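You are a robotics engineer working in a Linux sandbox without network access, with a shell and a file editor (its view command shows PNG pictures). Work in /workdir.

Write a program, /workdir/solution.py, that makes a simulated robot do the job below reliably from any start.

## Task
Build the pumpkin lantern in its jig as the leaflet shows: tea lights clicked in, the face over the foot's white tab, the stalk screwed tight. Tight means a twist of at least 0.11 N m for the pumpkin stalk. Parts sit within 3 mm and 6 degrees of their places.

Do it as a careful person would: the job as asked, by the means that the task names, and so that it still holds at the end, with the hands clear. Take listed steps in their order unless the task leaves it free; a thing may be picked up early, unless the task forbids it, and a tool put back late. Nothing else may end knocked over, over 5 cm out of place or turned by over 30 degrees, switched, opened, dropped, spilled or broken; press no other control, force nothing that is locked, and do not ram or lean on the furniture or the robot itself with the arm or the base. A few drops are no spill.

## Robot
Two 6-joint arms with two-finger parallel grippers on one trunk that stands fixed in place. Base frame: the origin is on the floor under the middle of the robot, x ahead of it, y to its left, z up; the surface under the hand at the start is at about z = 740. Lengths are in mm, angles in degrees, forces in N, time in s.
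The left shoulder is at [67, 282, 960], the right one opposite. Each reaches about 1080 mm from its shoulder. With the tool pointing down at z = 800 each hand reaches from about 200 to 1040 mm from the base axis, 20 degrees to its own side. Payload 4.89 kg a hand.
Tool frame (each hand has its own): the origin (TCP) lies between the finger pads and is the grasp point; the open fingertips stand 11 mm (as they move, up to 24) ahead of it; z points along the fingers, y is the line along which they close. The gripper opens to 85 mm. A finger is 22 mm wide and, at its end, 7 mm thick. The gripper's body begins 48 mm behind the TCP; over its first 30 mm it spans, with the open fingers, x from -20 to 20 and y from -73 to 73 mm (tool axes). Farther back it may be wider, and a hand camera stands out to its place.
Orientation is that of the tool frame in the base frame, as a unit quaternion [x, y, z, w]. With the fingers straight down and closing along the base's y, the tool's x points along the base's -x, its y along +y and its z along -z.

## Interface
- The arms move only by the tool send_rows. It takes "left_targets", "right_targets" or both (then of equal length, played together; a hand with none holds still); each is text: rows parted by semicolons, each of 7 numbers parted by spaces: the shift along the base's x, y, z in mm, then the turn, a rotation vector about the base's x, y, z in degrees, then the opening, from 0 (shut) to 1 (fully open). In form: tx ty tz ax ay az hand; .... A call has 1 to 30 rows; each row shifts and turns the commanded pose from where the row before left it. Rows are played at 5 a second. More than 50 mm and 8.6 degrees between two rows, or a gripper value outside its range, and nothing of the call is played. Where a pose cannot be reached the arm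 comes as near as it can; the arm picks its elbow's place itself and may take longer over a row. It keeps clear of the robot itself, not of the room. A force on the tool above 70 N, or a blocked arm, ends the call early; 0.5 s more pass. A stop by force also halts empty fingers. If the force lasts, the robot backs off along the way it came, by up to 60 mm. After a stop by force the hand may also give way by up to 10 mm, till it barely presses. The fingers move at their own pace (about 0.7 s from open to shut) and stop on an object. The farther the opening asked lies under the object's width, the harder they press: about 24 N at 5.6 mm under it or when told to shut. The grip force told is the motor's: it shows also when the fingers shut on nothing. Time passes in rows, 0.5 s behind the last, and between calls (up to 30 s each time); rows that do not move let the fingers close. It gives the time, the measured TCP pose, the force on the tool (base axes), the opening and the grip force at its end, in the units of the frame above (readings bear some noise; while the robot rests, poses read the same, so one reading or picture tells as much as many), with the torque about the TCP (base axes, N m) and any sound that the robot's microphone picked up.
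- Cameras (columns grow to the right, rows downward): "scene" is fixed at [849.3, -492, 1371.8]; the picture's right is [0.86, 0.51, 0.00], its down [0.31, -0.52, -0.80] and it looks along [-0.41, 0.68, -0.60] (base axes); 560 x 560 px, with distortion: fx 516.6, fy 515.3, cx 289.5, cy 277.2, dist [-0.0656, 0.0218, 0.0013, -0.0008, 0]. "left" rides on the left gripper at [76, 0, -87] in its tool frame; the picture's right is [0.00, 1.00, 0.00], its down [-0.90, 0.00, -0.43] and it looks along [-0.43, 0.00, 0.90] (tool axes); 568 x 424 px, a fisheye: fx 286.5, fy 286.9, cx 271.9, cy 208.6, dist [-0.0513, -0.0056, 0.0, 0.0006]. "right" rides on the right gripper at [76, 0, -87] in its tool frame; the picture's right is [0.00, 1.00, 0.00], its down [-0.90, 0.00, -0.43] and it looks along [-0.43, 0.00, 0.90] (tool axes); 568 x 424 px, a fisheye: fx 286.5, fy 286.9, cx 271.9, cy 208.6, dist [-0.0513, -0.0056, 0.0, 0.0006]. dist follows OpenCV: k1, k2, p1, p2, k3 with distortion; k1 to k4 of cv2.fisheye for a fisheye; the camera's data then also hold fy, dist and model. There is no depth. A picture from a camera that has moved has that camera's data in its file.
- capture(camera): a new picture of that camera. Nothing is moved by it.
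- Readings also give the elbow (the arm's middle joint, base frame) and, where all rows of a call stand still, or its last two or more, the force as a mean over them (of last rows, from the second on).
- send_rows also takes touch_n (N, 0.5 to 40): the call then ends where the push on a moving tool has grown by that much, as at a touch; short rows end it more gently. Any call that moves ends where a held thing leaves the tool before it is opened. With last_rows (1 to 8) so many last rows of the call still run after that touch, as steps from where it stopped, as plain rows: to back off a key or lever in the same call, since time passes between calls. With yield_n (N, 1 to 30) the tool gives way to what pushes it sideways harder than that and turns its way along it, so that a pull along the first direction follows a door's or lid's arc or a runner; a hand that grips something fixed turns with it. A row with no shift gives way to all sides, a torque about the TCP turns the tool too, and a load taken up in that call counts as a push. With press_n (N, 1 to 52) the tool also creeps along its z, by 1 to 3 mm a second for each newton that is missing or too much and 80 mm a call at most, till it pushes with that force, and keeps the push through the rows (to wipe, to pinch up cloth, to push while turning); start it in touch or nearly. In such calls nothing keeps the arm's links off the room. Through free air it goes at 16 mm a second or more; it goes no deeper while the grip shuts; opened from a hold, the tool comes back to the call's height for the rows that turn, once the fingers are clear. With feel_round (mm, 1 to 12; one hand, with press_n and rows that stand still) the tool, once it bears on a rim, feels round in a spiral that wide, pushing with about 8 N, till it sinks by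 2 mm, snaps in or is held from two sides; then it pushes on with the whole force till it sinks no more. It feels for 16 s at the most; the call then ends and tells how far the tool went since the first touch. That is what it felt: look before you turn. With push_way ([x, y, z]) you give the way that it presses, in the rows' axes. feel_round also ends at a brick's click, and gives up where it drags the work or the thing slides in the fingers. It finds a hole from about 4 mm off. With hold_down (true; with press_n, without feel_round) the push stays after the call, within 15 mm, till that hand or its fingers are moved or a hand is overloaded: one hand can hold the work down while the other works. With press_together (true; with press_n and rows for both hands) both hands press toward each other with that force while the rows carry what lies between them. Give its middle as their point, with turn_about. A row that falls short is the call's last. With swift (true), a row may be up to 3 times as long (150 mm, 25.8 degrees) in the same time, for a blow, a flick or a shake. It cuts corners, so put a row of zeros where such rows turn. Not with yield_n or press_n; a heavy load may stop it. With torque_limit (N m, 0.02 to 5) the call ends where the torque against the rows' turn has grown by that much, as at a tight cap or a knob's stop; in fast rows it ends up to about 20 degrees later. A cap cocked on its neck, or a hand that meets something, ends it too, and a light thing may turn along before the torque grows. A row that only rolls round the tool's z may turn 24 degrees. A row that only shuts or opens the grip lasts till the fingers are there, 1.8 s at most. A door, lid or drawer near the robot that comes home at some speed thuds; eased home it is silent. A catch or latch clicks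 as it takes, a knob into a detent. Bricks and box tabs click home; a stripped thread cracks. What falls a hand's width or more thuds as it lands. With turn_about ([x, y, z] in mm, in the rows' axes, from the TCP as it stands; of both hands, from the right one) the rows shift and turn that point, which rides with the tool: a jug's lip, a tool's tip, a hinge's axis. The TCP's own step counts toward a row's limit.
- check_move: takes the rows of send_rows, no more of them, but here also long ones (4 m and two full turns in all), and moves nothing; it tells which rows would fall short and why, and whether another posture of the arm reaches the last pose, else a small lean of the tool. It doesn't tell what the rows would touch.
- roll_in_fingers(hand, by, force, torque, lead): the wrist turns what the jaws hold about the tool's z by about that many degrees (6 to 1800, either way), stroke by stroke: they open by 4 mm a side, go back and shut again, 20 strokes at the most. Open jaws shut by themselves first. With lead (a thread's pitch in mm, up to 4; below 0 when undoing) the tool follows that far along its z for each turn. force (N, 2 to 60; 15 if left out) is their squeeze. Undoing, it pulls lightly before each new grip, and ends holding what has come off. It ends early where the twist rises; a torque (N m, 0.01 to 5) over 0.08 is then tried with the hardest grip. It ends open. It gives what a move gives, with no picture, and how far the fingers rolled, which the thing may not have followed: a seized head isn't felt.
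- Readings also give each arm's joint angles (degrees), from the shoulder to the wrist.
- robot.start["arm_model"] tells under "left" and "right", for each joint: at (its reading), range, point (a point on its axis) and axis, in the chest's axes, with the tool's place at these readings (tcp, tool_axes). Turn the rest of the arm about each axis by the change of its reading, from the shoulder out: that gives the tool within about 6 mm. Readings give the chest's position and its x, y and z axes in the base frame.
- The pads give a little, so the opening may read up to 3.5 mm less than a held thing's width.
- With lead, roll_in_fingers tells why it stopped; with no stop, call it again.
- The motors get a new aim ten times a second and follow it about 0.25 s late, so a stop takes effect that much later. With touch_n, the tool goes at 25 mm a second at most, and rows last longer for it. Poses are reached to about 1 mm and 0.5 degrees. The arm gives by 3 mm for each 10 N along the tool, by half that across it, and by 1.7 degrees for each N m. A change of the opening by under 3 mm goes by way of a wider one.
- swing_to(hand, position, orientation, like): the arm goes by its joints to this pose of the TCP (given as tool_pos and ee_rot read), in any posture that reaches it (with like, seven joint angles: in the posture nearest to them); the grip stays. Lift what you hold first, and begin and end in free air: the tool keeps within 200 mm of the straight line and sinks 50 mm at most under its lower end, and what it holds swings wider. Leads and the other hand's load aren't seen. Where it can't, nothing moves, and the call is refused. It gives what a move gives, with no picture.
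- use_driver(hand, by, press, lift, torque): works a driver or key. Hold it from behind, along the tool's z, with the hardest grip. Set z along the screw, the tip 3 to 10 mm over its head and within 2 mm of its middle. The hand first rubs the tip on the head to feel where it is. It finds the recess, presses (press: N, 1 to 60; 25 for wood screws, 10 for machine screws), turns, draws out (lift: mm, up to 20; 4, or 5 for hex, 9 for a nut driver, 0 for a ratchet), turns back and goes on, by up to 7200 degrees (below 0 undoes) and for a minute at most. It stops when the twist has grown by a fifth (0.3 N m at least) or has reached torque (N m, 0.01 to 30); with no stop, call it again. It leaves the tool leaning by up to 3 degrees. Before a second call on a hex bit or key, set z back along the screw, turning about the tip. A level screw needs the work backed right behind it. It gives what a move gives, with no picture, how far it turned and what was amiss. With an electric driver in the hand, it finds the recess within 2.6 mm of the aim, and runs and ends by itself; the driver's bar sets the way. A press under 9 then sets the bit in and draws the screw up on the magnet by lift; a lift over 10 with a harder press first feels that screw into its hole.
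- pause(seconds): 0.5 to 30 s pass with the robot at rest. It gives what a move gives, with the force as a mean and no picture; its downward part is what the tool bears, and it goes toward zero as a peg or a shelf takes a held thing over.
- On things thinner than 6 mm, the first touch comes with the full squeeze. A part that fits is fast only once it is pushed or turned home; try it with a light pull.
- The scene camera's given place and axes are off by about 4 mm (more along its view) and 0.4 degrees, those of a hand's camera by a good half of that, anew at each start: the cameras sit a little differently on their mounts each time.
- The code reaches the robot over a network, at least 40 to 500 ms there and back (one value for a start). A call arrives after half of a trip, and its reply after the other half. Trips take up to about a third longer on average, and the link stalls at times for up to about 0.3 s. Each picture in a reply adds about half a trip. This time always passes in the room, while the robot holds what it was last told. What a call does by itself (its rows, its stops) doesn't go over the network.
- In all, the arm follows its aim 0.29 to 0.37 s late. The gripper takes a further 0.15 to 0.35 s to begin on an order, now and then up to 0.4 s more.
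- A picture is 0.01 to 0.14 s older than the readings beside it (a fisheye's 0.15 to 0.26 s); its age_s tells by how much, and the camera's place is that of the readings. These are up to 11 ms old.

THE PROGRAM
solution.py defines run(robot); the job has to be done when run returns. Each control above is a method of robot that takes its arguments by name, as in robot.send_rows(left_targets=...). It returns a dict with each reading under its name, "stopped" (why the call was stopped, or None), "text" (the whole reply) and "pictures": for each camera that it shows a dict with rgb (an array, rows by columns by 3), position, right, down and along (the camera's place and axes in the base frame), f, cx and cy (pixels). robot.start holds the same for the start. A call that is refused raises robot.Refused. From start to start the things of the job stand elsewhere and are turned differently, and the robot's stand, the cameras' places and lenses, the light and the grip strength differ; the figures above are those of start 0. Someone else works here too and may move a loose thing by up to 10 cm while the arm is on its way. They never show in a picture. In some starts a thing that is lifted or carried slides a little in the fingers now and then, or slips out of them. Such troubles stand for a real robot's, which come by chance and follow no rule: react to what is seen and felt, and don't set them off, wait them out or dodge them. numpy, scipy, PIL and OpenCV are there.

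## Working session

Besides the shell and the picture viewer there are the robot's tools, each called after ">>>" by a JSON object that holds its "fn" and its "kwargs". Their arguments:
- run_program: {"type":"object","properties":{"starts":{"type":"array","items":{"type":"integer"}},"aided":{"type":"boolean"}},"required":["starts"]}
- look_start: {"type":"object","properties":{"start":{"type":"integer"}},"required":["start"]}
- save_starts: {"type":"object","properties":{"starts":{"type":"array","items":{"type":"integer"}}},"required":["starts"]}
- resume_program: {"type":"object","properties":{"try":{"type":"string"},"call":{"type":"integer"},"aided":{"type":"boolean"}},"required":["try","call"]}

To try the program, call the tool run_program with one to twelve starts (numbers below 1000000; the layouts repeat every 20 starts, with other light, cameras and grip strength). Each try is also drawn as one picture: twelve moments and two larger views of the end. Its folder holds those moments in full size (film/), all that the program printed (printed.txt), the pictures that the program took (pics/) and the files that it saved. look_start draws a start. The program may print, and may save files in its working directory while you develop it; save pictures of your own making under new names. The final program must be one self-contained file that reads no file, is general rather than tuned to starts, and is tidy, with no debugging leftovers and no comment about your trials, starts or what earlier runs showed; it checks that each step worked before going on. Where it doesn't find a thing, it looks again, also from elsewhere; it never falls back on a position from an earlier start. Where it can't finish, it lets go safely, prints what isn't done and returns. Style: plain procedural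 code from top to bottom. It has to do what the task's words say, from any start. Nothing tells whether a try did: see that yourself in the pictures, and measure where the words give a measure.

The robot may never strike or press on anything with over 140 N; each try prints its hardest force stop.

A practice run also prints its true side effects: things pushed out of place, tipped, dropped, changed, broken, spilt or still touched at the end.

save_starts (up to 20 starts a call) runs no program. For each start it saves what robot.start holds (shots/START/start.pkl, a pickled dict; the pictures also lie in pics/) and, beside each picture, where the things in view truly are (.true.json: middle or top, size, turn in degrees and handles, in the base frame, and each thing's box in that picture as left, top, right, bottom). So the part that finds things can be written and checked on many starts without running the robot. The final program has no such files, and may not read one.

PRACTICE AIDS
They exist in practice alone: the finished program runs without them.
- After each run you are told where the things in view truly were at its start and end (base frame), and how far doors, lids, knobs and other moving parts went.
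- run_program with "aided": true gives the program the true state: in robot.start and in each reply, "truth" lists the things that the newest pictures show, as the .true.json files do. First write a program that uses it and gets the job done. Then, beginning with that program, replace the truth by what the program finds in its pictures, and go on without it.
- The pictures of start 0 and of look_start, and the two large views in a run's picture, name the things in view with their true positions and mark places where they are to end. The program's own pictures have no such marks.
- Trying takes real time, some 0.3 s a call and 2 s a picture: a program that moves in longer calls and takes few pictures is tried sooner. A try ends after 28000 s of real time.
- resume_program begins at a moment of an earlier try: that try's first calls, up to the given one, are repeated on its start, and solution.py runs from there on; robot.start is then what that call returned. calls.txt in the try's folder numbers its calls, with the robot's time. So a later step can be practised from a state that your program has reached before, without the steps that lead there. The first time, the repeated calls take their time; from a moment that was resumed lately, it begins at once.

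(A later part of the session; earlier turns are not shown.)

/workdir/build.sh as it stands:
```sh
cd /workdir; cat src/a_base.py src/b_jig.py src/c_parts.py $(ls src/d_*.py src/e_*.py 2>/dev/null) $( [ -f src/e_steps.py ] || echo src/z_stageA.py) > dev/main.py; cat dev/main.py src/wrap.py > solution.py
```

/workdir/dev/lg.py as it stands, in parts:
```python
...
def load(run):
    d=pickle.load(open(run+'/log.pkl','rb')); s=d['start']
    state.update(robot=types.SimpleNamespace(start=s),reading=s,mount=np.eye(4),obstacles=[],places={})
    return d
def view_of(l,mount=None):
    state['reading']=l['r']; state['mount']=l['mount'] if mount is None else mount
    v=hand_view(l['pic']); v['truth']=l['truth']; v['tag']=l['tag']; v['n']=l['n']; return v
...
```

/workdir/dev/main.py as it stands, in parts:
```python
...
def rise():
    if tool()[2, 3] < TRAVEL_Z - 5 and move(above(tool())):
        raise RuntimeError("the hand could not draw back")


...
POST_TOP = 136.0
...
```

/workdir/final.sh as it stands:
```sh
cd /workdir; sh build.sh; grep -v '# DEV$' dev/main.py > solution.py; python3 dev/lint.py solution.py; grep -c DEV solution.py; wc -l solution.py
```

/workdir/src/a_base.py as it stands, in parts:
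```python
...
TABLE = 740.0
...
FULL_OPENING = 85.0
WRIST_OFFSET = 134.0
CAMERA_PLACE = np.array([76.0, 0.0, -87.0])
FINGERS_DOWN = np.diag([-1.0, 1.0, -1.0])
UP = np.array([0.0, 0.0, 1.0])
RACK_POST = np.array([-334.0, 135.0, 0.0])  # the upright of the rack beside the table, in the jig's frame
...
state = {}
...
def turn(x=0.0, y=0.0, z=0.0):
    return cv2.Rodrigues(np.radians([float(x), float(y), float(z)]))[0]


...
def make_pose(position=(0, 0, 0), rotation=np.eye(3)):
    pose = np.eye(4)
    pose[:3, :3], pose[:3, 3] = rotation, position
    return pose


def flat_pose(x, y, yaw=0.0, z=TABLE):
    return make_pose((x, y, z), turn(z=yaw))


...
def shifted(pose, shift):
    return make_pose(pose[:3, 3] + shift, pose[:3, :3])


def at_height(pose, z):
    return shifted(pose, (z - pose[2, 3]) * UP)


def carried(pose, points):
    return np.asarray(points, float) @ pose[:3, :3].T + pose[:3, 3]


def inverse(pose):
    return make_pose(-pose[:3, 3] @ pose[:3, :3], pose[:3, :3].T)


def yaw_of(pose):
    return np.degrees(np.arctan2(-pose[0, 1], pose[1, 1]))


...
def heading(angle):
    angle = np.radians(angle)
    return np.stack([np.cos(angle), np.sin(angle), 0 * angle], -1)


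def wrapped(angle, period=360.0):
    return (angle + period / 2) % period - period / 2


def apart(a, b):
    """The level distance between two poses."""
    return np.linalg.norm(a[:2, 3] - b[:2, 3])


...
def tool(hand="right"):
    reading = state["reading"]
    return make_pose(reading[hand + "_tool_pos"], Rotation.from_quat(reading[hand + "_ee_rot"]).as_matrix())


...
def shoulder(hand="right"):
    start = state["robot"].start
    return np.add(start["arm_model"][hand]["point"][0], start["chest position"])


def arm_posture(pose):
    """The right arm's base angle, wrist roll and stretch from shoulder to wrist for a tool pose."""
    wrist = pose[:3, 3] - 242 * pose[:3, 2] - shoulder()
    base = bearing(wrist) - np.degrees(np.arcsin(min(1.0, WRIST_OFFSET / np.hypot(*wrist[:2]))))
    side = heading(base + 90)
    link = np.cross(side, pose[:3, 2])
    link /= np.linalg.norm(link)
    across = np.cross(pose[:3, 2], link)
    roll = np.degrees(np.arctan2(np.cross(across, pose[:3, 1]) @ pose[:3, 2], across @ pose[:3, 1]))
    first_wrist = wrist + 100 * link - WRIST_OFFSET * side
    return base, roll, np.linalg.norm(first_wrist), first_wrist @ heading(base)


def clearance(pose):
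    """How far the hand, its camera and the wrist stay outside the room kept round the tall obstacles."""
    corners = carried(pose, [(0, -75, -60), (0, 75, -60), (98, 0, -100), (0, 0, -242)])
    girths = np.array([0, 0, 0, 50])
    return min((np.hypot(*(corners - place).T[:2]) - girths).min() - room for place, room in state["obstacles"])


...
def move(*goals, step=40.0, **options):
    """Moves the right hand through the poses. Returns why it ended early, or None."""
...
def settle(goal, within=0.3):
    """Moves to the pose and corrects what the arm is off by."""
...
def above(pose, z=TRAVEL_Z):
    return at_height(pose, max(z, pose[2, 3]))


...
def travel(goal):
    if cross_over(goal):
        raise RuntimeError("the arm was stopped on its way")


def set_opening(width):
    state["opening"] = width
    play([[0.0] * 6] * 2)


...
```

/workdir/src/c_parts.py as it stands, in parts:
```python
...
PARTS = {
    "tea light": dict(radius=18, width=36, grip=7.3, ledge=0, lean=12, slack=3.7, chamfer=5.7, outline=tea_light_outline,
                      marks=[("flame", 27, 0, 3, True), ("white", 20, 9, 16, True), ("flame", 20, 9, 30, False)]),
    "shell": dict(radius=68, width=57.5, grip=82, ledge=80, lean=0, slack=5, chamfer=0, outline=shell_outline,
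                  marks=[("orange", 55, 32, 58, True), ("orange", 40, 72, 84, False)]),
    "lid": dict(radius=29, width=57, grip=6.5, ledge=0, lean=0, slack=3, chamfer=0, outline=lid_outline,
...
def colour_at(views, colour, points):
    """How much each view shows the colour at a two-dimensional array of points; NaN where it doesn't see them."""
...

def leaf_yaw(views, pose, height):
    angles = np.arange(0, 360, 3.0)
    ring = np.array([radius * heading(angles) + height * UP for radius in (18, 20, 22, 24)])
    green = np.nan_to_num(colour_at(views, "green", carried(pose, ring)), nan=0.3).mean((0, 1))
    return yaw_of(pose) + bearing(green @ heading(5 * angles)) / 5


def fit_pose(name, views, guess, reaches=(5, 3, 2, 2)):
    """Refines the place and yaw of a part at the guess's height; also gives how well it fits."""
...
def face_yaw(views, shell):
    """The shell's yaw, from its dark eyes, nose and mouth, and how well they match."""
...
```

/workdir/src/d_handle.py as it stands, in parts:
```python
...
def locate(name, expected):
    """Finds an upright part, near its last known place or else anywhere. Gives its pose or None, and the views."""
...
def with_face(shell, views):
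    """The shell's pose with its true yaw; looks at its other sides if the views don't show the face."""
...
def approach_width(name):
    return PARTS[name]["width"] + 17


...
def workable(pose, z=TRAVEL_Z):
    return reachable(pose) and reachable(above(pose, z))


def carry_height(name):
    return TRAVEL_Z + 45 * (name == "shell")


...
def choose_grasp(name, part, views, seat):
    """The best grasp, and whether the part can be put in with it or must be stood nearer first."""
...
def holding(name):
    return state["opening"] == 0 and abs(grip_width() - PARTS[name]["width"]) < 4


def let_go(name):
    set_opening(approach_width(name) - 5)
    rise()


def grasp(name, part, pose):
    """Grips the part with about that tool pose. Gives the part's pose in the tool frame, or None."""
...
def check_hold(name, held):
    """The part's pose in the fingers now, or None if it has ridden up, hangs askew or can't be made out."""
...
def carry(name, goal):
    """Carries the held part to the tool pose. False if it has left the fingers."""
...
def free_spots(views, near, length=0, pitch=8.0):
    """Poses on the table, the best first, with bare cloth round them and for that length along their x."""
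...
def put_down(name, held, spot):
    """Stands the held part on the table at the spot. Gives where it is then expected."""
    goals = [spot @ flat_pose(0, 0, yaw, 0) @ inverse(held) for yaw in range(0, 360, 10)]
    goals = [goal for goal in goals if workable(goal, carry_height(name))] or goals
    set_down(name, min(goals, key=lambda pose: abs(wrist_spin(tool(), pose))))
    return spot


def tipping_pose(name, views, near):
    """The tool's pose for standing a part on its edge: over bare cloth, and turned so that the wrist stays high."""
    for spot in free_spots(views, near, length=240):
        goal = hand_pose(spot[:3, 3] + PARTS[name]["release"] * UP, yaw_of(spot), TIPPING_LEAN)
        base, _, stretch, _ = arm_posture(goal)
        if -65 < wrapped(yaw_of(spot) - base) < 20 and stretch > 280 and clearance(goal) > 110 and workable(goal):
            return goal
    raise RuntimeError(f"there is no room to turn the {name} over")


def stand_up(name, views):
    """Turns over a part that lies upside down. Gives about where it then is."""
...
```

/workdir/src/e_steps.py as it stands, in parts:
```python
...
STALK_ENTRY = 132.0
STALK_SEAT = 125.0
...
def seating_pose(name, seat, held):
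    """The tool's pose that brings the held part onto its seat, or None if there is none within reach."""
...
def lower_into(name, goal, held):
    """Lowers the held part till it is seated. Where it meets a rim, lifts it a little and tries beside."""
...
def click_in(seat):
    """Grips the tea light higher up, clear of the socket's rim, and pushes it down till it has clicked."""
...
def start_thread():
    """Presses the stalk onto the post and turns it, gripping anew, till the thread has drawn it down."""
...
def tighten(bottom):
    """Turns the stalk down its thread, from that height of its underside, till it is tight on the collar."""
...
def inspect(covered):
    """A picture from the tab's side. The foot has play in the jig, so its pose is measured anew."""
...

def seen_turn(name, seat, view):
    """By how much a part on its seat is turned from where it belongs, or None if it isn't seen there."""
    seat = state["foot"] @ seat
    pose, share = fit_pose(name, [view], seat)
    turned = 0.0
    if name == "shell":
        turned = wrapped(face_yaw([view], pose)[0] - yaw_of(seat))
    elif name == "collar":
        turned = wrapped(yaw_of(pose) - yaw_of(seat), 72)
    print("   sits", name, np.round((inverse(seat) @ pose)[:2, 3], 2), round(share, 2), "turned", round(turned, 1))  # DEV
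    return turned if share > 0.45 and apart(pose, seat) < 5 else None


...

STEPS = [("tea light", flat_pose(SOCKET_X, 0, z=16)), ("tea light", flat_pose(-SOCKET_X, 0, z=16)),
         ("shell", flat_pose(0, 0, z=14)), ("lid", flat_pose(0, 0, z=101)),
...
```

```bash
cd /workdir && python3 - <<'E'
def sub(path, old, new, count=1):
    s=open(path).read(); assert s.count(old)>=1, (path, old); open(path,'w').write(s.replace(old,new,count))
a,c,d,e='src/a_base.py','src/c_parts.py','src/d_handle.py','src/e_steps.py'
sub(c,'''def leaf_yaw(''','''def colour_share(name, view, pose):
    """How much the view shows the part's own colours at that pose."""
    shares = []
    for colour, z, inner, outer, present in PARTS[name]["marks"]:
        if present:
            ring = np.array([radius * heading(np.arange(0, 360, 10.0)) + z * UP for radius in np.linspace(inner, outer, 4)])
            shares.append(np.nan_to_num(colour_at([view], colour, carried(pose, ring))).mean())
    return np.mean(shares)


def leaf_yaw(''')
s=open(e).read()
i=s.index('def seen_turn'); j=s.index('STEPS = [')
s=s[:i]+'''def seen_turn(name, seat):
    """Looks at the seat: by how much the part on it is turned from where it belongs, or None if it isn't there."""
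    view = inspect(covered=name != "tea light")
    seat = state["foot"] @ seat
    pose, share = fit_pose(name, [view], seat)
    turned = 0.0
    if name == "shell":
        turned = wrapped(face_yaw([view], pose)[0] - yaw_of(seat))
    elif name == "collar":
        turned = wrapped(yaw_of(pose) - yaw_of(seat), 72)
    print("   sits", name, np.round((inverse(seat) @ pose)[:2, 3], 2), round(share, 2), "turned", round(turned, 1), "colour", round(colour_share(name, view, pose), 2))  # DEV
    return turned if share > 0.45 and apart(pose, seat) < 5 and colour_share(name, view, pose) > 0.5 else None


def grip_seated(name, pose):
    state["opening"] = approach_width(name)
    travel(pose)
    if not move(shifted(pose, 5 * UP), step=4, touch_n=4) and settle(pose):
        set_opening(0)
    if not holding(name):
        let_go(name)
    return holding(name)


def straighten(name, pose, angle):
    """Grips a seated part as it was let go, and turns it about the post. Gives the tool's new pose."""
    if grip_seated(name, pose):
        turned = make_pose(tool()[:3, 3], turn(z=angle) @ tool()[:3, :3])
        move(shifted(tool(), 1.5 * UP), shifted(turned, 1.5 * UP))
        move(shifted(turned, -4 * UP), step=0.6, touch_n=3)
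        pose = tool()
        let_go(name)
    return pose


def check_seated(name, seat):
    """Lets go of a part that was put in, looks at it, and turns it true if it is askew."""
    pose = tool()
    let_go(name)
    for attempt in range(4):
        turned = seen_turn(name, seat)
        if turned is not None and abs(turned) < 2 + attempt:
            return True
        if turned is not None and attempt < 3:
            pose = straighten(name, pose, -turned)
    return False


def bring_in(name, seat, goal, held):
    """Carries the held part over its seat, looks at how it hangs, and lowers it in."""
    entry = {"tea light": 12, "shell": 34}.get(name, TABLE + POST_TOP + 8 - seat[2, 3])
    if not carry(name, at_height(goal, carry_height(name))):
        return False
    held = check_hold(name, held)
    goal = None if held is None else seating_pose(name, seat, held)
    if goal is None:
        return False
    settle(above(shifted(goal, entry * UP), carry_height(name) - 15), within=1.0)
    if move(shifted(goal, entry * UP), step=5, touch_n=4) or not settle(shifted(goal, entry * UP)):
        return False
    return lower_into(name, goal, held)


def make_fast(name, seat):
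    """Screws, clicks or presses home the part that is held on its seat."""
    if name == "stalk":
        sunk = start_thread()
        if sunk is None:
            return False
        tighten(STALK_ENTRY - sunk)
    elif name == "tea light":
        click_in(seat)
    else:
        move(shifted(tool(), -8 * UP), step=0.6, touch_n=4)
    print("   home", state["heard"])  # DEV
    return True


def put_in(name, seat, held):
    """Puts the held part in. False if it is still in the hand, or lost."""
    goal = seating_pose(name, state["foot"] @ seat, held)
    if goal is None:
        return False
    state["heard"] = ""
    seated = bring_in(name, state["foot"] @ seat, goal, held)
    if not seated and not holding(name):
        print(f"The {name} slipped out of the fingers.")
        seated = seen_turn(name, seat) is not None and grip_seated(name, goal)
    return seated and make_fast(name, state["foot"] @ seat)


def build_step(name, seat, expected):
    """Fetches a part and puts it in; the seat is its pose in the foot's frame."""
    for _ in range(8):
        print(name, "t", state["reading"]["t"])  # DEV
        part, views = locate(name, expected)
        if part is None:
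            expected = stand_up(name, views)
            continue
        if name == "shell":
            part = with_face(part, views + state["survey"])
        expected = part
        pose, direct = choose_grasp(name, part, views, state["foot"] @ seat)
        held = grasp(name, part, pose)
        if held is None:
            continue
        state["load"] = name, held, part
        if not direct:
            expected = put_down(name, held, next(free_spots(views, part), part))
        elif put_in(name, seat, held):
            if check_seated(name, at_height(seat, STALK_SEAT) if name == "stalk" else seat):
                return
            raise RuntimeError(f"the {name} does not sit right")
        elif holding(name):
            expected = put_down(name, held, part)
    raise RuntimeError(f"the {name} could not be put in")


'''+s[j:]
open(e,'w').write(s)
sub(d,'''        base, _, stretch, _ = arm_posture(goal)
        if -65 < wrapped(yaw_of(spot) - base) < 20 and stretch > 280 and clearance(goal) > 110 and workable(goal):
            return goal
''','''        base, _, stretch, _ = arm_posture(goal)
        wrist_high = -65 < wrapped(yaw_of(spot) - base) < 20 and stretch > 280
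        short_of_leaflet = carried(inverse(state["foot"]) @ goal, WRIST)[1] < 110
        if wrist_high and short_of_leaflet and clearance(goal) > 110 and workable(goal):
            return goal
''')
sub(a,'''WRIST_OFFSET = 134.0
''','''WRIST_OFFSET = 134.0
WRIST = np.array([0.0, 0.0, -242.0])
''')
sub(a,'wrist = pose[:3, 3] - 242 * pose[:3, 2] - shoulder()','wrist = carried(pose, WRIST) - shoulder()')
sub(a,'(98, 0, -100), (0, 0, -242)])','(98, 0, -100), WRIST])')
E
sh build.sh; cat > dev/t41.py <<'E'
from lg import *
import re, io, contextlib
for run in sorted(glob.glob('runs/034_*')+glob.glob('runs/035_*')):
    d=load(run); L=d['log']; txt=open(run+'/out.txt').read()
    n=list(map(float,re.search(r'mount \[(.*)\]',txt).group(1).split(','))); state['foot']=foot=flat_pose(*n[6:9]); state['obstacles']=[(carried(foot,RACK_POST),60)]
    I=[i for i,l in enumerate(L) if l['tag'].startswith('look_from/survey/flip')]
    o=[]
    for k in range(0,len(I),6):
        i=I[k]; V=[view_of(l) for l in L[i-1:i+6]]; t=time.time()
        try: g=tipping_pose('upturned lid',V,foot@flat_pose(100,-100,0,0)); o.append((carried(inverse(foot),g[:3,3])[:2].round().tolist(),round(yaw_of(g)),round(time.time()-t,1)))
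        except RuntimeError: o.append(('none',round(time.time()-t,1)))
    print(run,n[6:9],o)
E
sh dev/py dev/t41.py
```

```text
runs/034_start0 [597.58, 152.87, -45.02] [([224.0, -202.0], 30, 0.5), ([224.0, -202.0], 30, 0.5)]
runs/034_start10 [480.76, -315.06, -89.95] [([204.0, -92.0], -30, 0.5)]
runs/034_start14 [631.75, 45.96, -45.05] [([49.0, -162.0], -45, 0.5), ([49.0, -162.0], -45, 0.5)]
runs/034_start16 [597.6, 81.41, -45.06] [([162.0, -173.0], 15, 0.6), ([49.0, -162.0], -45, 0.4)]
runs/034_start3 [530.24, 85.65, -90.04] [([228.0, -140.0], -15, 0.5), ([228.0, -140.0], -15, 0.5)]
runs/034_start5 [631.98, 116.88, -45.02] [([49.0, -162.0], -45, 0.6), ([49.0, -162.0], -45, 0.6)]
runs/034_start7 [596.48, 10.78, -45.05] [([49.0, -162.0], -45, 0.6), ([111.0, -145.0], 0, 0.6)]
runs/034_start8 [480.15, -265.41, -90.07] [([212.0, -92.0], -30, 0.5), ([212.0, -92.0], -30, 0.6)]
runs/035_start10 [480.94, -315.01, -89.96] [([204.0, -92.0], -30, 0.4), ([196.0, -100.0], -30, 0.4)]
runs/035_start11 [479.21, 35.1, -90.03] [([-4.0, -204.0], 60, 0.3), ([-4.0, -204.0], 60, 0.3)]
runs/035_start13 [667.92, 81.08, -45.04] [([-149.0, -202.0], 45, 0.6), ([-154.0, -185.0], -45, 0.6)]
runs/035_start19 [479.97, 34.74, -89.97] [([28.0, -196.0], 75, 0.5), ([28.0, -196.0], 75, 0.7)]
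runs/035_start2 [597.28, 10.98, -45.02] [([-149.0, -202.0], 45, 0.6), ([-87.0, -162.0], -45, 0.6)]
runs/035_start210 [479.59, -314.28, -90.0] []
runs/035_start216 [597.59, 81.24, -45.03] []
runs/035_start8 [479.85, -265.19, -89.99] [([212.0, -92.0], -30, 0.6)]
```

```bash
cd /workdir && cat > dev/x_drop.py <<'E'


_lower = lower_into
_dropped = set()
def lower_into(name, goal, held):
    key = name, round(goal[0, 3] / 20), round(goal[1, 3] / 20)
    if key not in _dropped and (name == "tea light" or name not in {k[0] for k in _dropped}) and len(_dropped) < 7:
        _dropped.add(key)
        if name == "tea light":
            move(shifted(tool(), 15 * UP))
        elif name != "shell":
            move(shifted(tool(), -11 * UP), step=0.8, touch_n=2.5)
        set_opening(PARTS[name]["width"] + 10); rise(); set_opening(0)
        print("DROP", name, state["heard"])
        return False
    return _lower(name, goal, held)
E
cat dev/main.py dev/x_drop.py src/wrap.py > solution.py
```

```text
(no output)
```

>>> {"fn": "run_program", "kwargs": {"starts": [1,4,6,9,12,17], "aided": true}}

```text
start 1: the program ran to its end; ended at 469 s after 227 calls; force stops 0; side effects: none; picture: runs/036_start1/film.png
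truly, at the start (base frame, mm): pumpkin shell middle [409.0, 108.0, 786.0], turned 122.0 degrees; pumpkin lid middle [478.0, -59.0, 748.0], turned -101.0 degrees; leaf collar middle [564.0, -105.0, 744.0], turned 42.0 degrees; tea light middle [608.0, -191.0, 759.0], turned 172.0 degrees; tea light middle [659.0, -116.0, 759.0], turned 86.0 degrees; pumpkin stalk middle [760.0, -270.0, 756.0], turned -14.0 degrees; ball of twine middle [554.0, 302.0, 776.0], turned -49.0 degrees; lantern foot middle [624.0, 37.0, 811.0], turned -45.0 degrees; ball of twine middle [343.0, 598.0, 1067.0], turned -85.0 degrees
truly, at the end (base frame, mm): pumpkin shell middle [632.0, 45.0, 800.0], turned -46.0 degrees; pumpkin lid middle [632.0, 45.0, 851.0], turned -64.0 degrees; leaf collar middle [564.0, -105.0, 744.0], turned 42.0 degrees; tea light middle [650.0, 28.0, 775.0], turned 113.0 degrees; tea light middle [615.0, 63.0, 775.0], turned 146.0 degrees; pumpkin stalk middle [760.0, -270.0, 756.0], turned -14.0 degrees; lantern foot middle [623.0, 36.0, 811.0], turned -45.0 degrees; leaflet middle [845.0, 187.0, 873.0], turned -40.0 degrees; door gable middle [955.0, -233.0, 811.0], turned -45.0 degrees; house side middle [902.0, -286.0, 779.0], turned -45.0 degrees; ghost middle [849.0, -339.0, 778.0], turned -45.0 degrees; slotted block middle [902.0, -286.0, 748.0], turned -45.0 degrees
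. | DROP tea light  | The tea light slipped out of the fingers. | DROP shell  | The shell slipped out of the fingers. | DROP lid  | The lid slipped out of the fingers. | The lid is not where it was; looking around. | Stopped: the lid was not found standing on the table. Not done: lid, collar, stalk.
wall 578 cpu 25 sim 469 calls 227 pics 45

start 4: the program ran to its end; ended at 837 s after 341 calls; force stops 0; side effects: none; picture: runs/036_start4/film.png
truly, at the start (base frame, mm): pumpkin shell middle [499.0, 237.0, 786.0], turned -10.0 degrees; pumpkin lid middle [419.0, 102.0, 748.0], turned -25.0 degrees; leaf collar middle [792.0, 67.0, 744.0], turned -105.0 degrees; tea light middle [753.0, -156.0, 759.0], turned 17.0 degrees; tea light middle [781.0, -60.0, 759.0], turned -78.0 degrees; pumpkin stalk middle [547.0, 36.0, 756.0], turned -51.0 degrees; ball of twine middle [571.0, 369.0, 776.0], turned -46.0 degrees; ghost middle [849.0, -269.0, 778.0], turned -45.0 degrees; lantern foot middle [624.0, 107.0, 811.0], turned -45.0 degrees; house side middle [902.0, -216.0, 779.0], turned -45.0 degrees; slotted block middle [902.0, -216.0, 748.0], turned -45.0 degrees; door gable middle [955.0, -163.0, 811.0], turned -45.0 degrees
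truly, at the end (base frame, mm): pumpkin shell middle [634.0, 116.0, 800.0], turned -44.0 degrees; pumpkin lid middle [633.0, 116.0, 848.0], turned -75.0 degrees; leaf collar middle [632.0, 114.0, 860.0], turned -118.0 degrees; tea light middle [651.0, 99.0, 775.0], turned -35.0 degrees; tea light middle [615.0, 134.0, 775.0], turned 30.0 degrees; pumpkin stalk middle [633.0, 117.0, 881.0], turned 60.0 degrees; lantern foot middle [624.0, 107.0, 811.0], turned -44.0 degrees; ball of twine middle [571.0, 369.0, 776.0], turned -46.0 degrees; leaflet middle [869.0, 273.0, 873.0], turned -51.0 degrees
 | DROP tea light  | The tea light slipped out of the fingers. | DROP shell  | The shell slipped out of the fingers. | DROP lid  | The lid slipped out of the fingers. | DROP collar  | The collar slipped out of the fingers. | DROP stalk  | The stalk slipped out of the fingers. | The lantern is built.
wall 1162 cpu 26 sim 837 calls 341 pics 53

start 6: the program ran to its end; ended at 865 s after 355 calls; force stops 0; side effects: none; picture: runs/036_start6/film.png
truly, at the start (base frame, mm): pumpkin shell middle [437.0, 180.0, 786.0], turned -46.0 degrees; pumpkin lid middle [321.0, 60.0, 748.0], turned -1.0 degrees; leaf collar middle [614.0, -74.0, 744.0], turned -10.0 degrees; tea light middle [460.0, -18.0, 759.0], turned 17.0 degrees; tea light middle [520.0, -115.0, 759.0], turned -96.0 degrees; pumpkin stalk middle [735.0, -67.0, 756.0], turned 96.0 degrees; lantern foot middle [588.0, 72.0, 811.0], turned -45.0 degrees; ball of twine middle [532.0, 344.0, 776.0], turned -54.0 degrees; ghost middle [813.0, -304.0, 778.0], turned -45.0 degrees; house side middle [866.0, -251.0, 779.0], turned -45.0 degrees; slotted block middle [866.0, -251.0, 748.0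], turned -45.0 degrees; door gable middle [919.0, -198.0, 811.0], turned -45.0 degrees
truly, at the end (base frame, mm): pumpkin shell middle [597.0, 81.0, 800.0], turned -43.0 degrees; pumpkin lid middle [597.0, 81.0, 848.0], turned -149.0 degrees; leaf collar middle [596.0, 79.0, 860.0], turned -114.0 degrees; tea light middle [615.0, 64.0, 775.0], turned -70.0 degrees; tea light middle [580.0, 99.0, 775.0], turned 49.0 degrees; pumpkin stalk middle [597.0, 81.0, 881.0], turned -121.0 degrees; lantern foot middle [588.0, 72.0, 811.0], turned -44.0 degrees; leaflet middle [830.0, 214.0, 873.0], turned -27.0 degrees; ball of twine middle [532.0, 344.0, 776.0], turned -54.0 degrees
 | DROP tea light  | The tea light slipped out of the fingers. | DROP shell  | The shell slipped out of the fingers. | DROP lid  | The lid slipped out of the fingers. | DROP collar  | The collar slipped out of the fingers. | DROP stalk  | The stalk slipped out of the fingers. | The lantern is built.
wall 1191 cpu 25 sim 865 calls 355 pics 50

start 9: the program ran to its end; ended at 860 s after 357 calls; force stops 0; side effects: none; picture: runs/036_start9/film.png
truly, at the start (base frame, mm): pumpkin shell middle [428.0, 161.0, 786.0], turned -82.0 degrees; pumpkin lid middle [538.0, 59.0, 748.0], turned -128.0 degrees; leaf collar middle [859.0, -3.0, 744.0], turned -17.0 degrees; tea light middle [730.0, 0.0, 759.0], turned -53.0 degrees; tea light middle [671.0, -179.0, 759.0], turned 43.0 degrees; pumpkin stalk middle [587.0, -85.0, 756.0], turned -151.0 degrees; ball of twine middle [582.0, 347.0, 776.0], turned -53.0 degrees; lantern foot middle [659.0, 143.0, 811.0], turned -45.0 degrees; ball of twine middle [378.0, 704.0, 1067.0], turned -85.0 degrees
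truly, at the end (base frame, mm): pumpkin shell middle [669.0, 151.0, 800.0], turned -45.0 degrees; pumpkin lid middle [669.0, 151.0, 848.0], turned -90.0 degrees; leaf collar middle [671.0, 153.0, 860.0], turned 28.0 degrees; tea light middle [650.0, 169.0, 775.0], turned -45.0 degrees; tea light middle [686.0, 134.0, 775.0], turned 141.0 degrees; pumpkin stalk middle [668.0, 152.0, 881.0], turned 59.0 degrees; lantern foot middle [659.0, 143.0, 811.0], turned -45.0 degrees; ball of twine middle [582.0, 347.0, 776.0], turned -53.0 degrees
of the fingers. | DROP tea light  | The tea light slipped out of the fingers. | DROP shell  | The shell slipped out of the fingers. | DROP lid  | The lid slipped out of the fingers. | The collar slipped out of the fingers. | DROP stalk  | The stalk slipped out of the fingers. | The lantern is built.
wall 1215 cpu 25 sim 860 calls 357 pics 53

start 12: the program ran to its end; ended at 794 s after 374 calls; force stops 0; side effects: none; picture: runs/036_start12/film.png
truly, at the start (base frame, mm): pumpkin shell middle [463.0, 131.0, 786.0], turned -10.0 degrees; pumpkin lid middle [341.0, -50.0, 748.0], turned -41.0 degrees; leaf collar middle [437.0, -76.0, 744.0], turned 92.0 degrees; tea light middle [784.0, -33.0, 759.0], turned 115.0 degrees; tea light middle [566.0, -157.0, 759.0], turned 150.0 degrees; pumpkin stalk middle [716.0, -108.0, 756.0], turned -87.0 degrees; ball of twine middle [520.0, 251.0, 776.0], turned -45.0 degrees; lantern foot middle [588.0, 1.0, 811.0], turned -45.0 degrees; ghost middle [813.0, -375.0, 778.0], turned -45.0 degrees; house side middle [866.0, -322.0, 779.0], turned -45.0 degrees; door gable middle [919.0, -269.0, 811.0], turned -45.0 degrees; slotted block middle [866.0,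 -322.0, 748.0], turned -45.0 degrees; ball of twine middle [308.0, 562.0, 1067.0], turned -85.0 degrees
truly, at the end (base frame, mm): pumpkin shell middle [598.0, 10.0, 800.0], turned -45.0 degrees; pumpkin lid middle [598.0, 10.0, 848.0], turned 102.0 degrees; leaf collar middle [596.0, 10.0, 860.0], turned 172.0 degrees; tea light middle [615.0, -7.0, 775.0], turned 35.0 degrees; tea light middle [580.0, 28.0, 775.0], turned -41.0 degrees; pumpkin stalk middle [598.0, 11.0, 881.0], turned 157.0 degrees; lantern foot middle [589.0, 1.0, 811.0], turned -44.0 degrees; ball of twine middle [520.0, 251.0, 776.0], turned -45.0 degrees; leaflet middle [774.0, 239.0, 873.0], turned -39.0 degrees
 | DROP tea light  | The tea light slipped out of the fingers. | DROP shell  | The shell slipped out of the fingers. | DROP lid  | The lid slipped out of the fingers. | DROP collar  | The collar slipped out of the fingers. | DROP stalk  | The stalk slipped out of the fingers. | The lantern is built.
wall 1103 cpu 25 sim 794 calls 374 pics 55

start 17: the program ran to its end; ended at 905 s after 397 calls; force stops 0; side effects: none; picture: runs/036_start17/film.png
truly, at the start (base frame, mm): pumpkin shell middle [499.0, 308.0, 786.0], turned -10.0 degrees; pumpkin lid middle [698.0, -18.0, 748.0], turned -65.0 degrees; leaf collar middle [584.0, -67.0, 744.0], turned -109.0 degrees; tea light middle [924.0, 72.0, 759.0], turned 45.0 degrees; tea light middle [431.0, 157.0, 759.0], turned 63.0 degrees; pumpkin stalk middle [792.0, 155.0, 756.0], turned 28.0 degrees; ball of twine middle [551.0, 439.0, 776.0], turned -47.0 degrees; lantern foot middle [624.0, 178.0, 811.0], turned -45.0 degrees; ghost middle [849.0, -198.0, 778.0], turned -45.0 degrees; house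 side middle [902.0, -145.0, 779.0], turned -45.0 degrees; ball of twine middle [343.0, 739.0, 1067.0], turned -85.0 degrees; slotted block middle [902.0, -145.0, 748.0], turned -45.0 degrees
truly, at the end (base frame, mm): pumpkin shell middle [634.0, 186.0, 800.0], turned -44.0 degrees; pumpkin lid middle [634.0, 187.0, 848.0], turned -60.0 degrees; leaf collar middle [633.0, 190.0, 860.0], turned 99.0 degrees; tea light middle [615.0, 205.0, 775.0], turned 133.0 degrees; tea light middle [651.0, 170.0, 775.0], turned -16.0 degrees; pumpkin stalk middle [633.0, 187.0, 881.0], turned 83.0 degrees; lantern foot middle [624.0, 178.0, 811.0], turned -44.0 degrees; ball of twine middle [551.0, 439.0, 776.0], turned -47.0 degrees; leaflet middle [876.0, 370.0, 873.0], turned -55.0 degrees
 | DROP tea light  | The tea light slipped out of the fingers. | DROP shell  | The shell slipped out of the fingers. | DROP lid  | The lid slipped out of the fingers. | DROP collar  | The collar slipped out of the fingers. | DROP stalk  | The stalk slipped out of the fingers. | The lantern is built.
wall 1258 cpu 27 sim 905 calls 397 pics 58
```

```bash
cd /workdir && grep -A4 "DROP lid" runs/036_start1/out.txt | cut -c1-140; grep -h -A3 DROP runs/036_start{4,6,9,12,17}/out.txt | grep "sits" | sort | cut -c1-100; grep -h -E "click|stroke" runs/036_start{4,6}/out.txt; grep -B6 -A3 "collar slipped" runs/036_start9/out.txt | cut -c1-130; sh dev/py dev/st.py 'runs/036_*'
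```

```text
DROP lid 
The lid slipped out of the fingers.
   foot [631.86  45.36 -44.68] 1.0
   sits lid [0.18 5.31] 0.71 turned 0.0 colour 0.96
lid t 408.5
   sits collar [-0.19  0.38] 0.88 turned 6.0 colour 0.75
   sits collar [-0.25  1.23] 0.74 turned -6.7 colour 0.73
   sits collar [-0.35  0.19] 0.82 turned -0.6 colour 0.74
   sits collar [0.84 0.76] 0.78 turned 5.8 colour 0.75
   sits lid [-0.8   1.11] 0.71 turned 0.0 colour 0.93
   sits lid [0.07 4.07] 0.53 turned 0.0 colour 0.95
   sits lid [0.16 0.72] 0.71 turned 0.0 colour 0.94
   sits lid [0.25 3.42] 0.7 turned 0.0 colour 0.95
   sits lid [0.7  1.08] 0.68 turned 0.0 colour 0.94
   sits shell [-0.07  0.61] 1.0 turned -1.1 colour 0.84
   sits shell [-0.16  0.19] 0.98 turned 1.8 colour 0.83
   sits shell [-1.33  1.21] 0.98 turned 0.5 colour 0.82
   sits shell [-1.37  1.43] 1.0 turned 0.4 colour 0.84
   sits shell [1.07 1.  ] 0.99 turned 0.5 colour 0.84
   sits stalk [-0.15 -1.85] 0.75 turned 0.0 colour 1.0
   sits stalk [-0.98 -0.02] 0.84 turned 0.0 colour 1.0
   sits stalk [-1.74 -0.56] 0.82 turned 0.0 colour 1.0
   sits stalk [-2.64 -0.8 ] 0.76 turned 0.0 colour 1.0
   sits stalk [-3.21 -0.06] 0.81 turned 0.0 colour 1.0
   sits tea light [-0.02  0.73] 0.79 turned 0.0 colour 0.99
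   sits tea light [-0.24  0.83] 0.73 turned 0.0 colour 0.96
   sits tea light [-0.34  0.62] 0.81 turned 0.0 colour 1.0
   sits tea light [-0.49  0.75] 0.82 turned 0.0 colour 0.96
   sits tea light [-0.57  0.43] 0.82 turned 0.0 colour 0.99
   sits tea light [-0.58 -0.  ] 0.81 turned 0.0 colour 0.98
   sits tea light [0.21 1.71] 0.77 turned 0.0 colour 0.92
   sits tea light [0.26 0.84] 0.81 turned 0.0 colour 0.95
   sits tea light [0.29 0.09] 0.84 turned 0.0 colour 0.97
   sits tea light [0.34 0.2 ] 0.81 turned 0.0 colour 0.96
   click 11.6 snap
   click 11.7 snap
   stroke 315 touch -0.1 sank 1.1 None
   stroke 315 touch -0.8 sank 1.2 None
   click 11.3 snap
   click 12.0 snap
   stroke 314 touch -0.1 sank 0.9 None
   stroke 314 touch -0.7 sank 0.9 None
   gripped [ 0.67  0.42 -0.09] 0.48 w 21.1 [ 5.1   0.33 28.07]
collar t 532.3
   cand collar [705.  -25.3] -20 0.82 0.96 0.58
   grasp collar cost 4.65 yaw -39 direct True
   hover [705.43 -26.29] 0.81
   gripped [-0.35  0.03  0.  ] 0.56 w 21.5 [-0.16 -0.04 28.1 ]
The collar slipped out of the fingers.
   foot [668.4  152.02 -44.97] 1.0
   sits collar [0.   0.27] 0.89 turned -14.6 colour 0.71
   home 
_start1 tea h0.61 SLIP | tea SLIP | she SLIP | lid sit(5.3,0.71,0.0) SLIP | lid? -   
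start12 tea h0.1 - | tea? SLIP | tea SLIP | she SLIP | lid c3 sit(4.1,0.53,0.0) SLIP | col h0.65 hold0.57 sit(1.3,0.74,-6.7) sit(0.9,0.74,-6.2) SLIP | sta sit(3.2,0.81,0.0) sit(2.9,0.85,0.0) SLIP   
start17 tea SLIP | tea c8 fetch h0.69 - | tea SLIP | she SLIP | lid sit(3.4,0.7,0.0) sit(1.5,0.56,0.0) SLIP | col sit(0.4,0.88,6.0) sit(0.5,0.84,5.8) SLIP | sta c6 fetch - | sta SLIP   
_start4 tea SLIP | tea SLIP | she sit(2.1,0.99,0.3) SLIP | lid SLIP | col c5 fetch h0.65 - | col h0.66 hold0.52 SLIP | sta SLIP   
_start6 tea SLIP | tea h0.63 SLIP | she SLIP | lid SLIP | col sit(1.1,0.78,5.8) sit(0.2,0.89,6.1) sit(0.8,0.75,2.4) SLIP | sta SLIP   
_start9 tea c4 SLIP | tea c4 SLIP | she SLIP | lid SLIP | col c6 fetch - | col c5 sit(0.3,0.89,-14.6) sit(0.9,0.84,-14.6) SLIP | sta c8 sit(2.8,0.76,0.0) SLIP   
```

```bash
cd /workdir && python3 - <<'E'
def sub(path, old, new, count=1):
    s=open(path).read(); assert s.count(old)>=1, (path, old); open(path,'w').write(s.replace(old,new,count))
e='src/e_steps.py'
sub(e,'def seen_turn(name, seat):','def seen_turn(name, seat, within=5.0):')
sub(e,'apart(pose, seat) < 5 and colour','apart(pose, seat) < within and colour')
sub(e,'seated = seen_turn(name, seat) is not None and grip_seated','seated = seen_turn(name, seat, within=8.0) is not None and grip_seated')
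E
sh final.sh; cp solution.py dev/final_037.py; rm -rf dev/src_037; cp -r src dev/src_037; sh build.sh
```

```text
unused label_outline eye
unused pads_outline eye
unused shell_outline eye
unused collar_outline eye
never used set()
0
1323 solution.py
```

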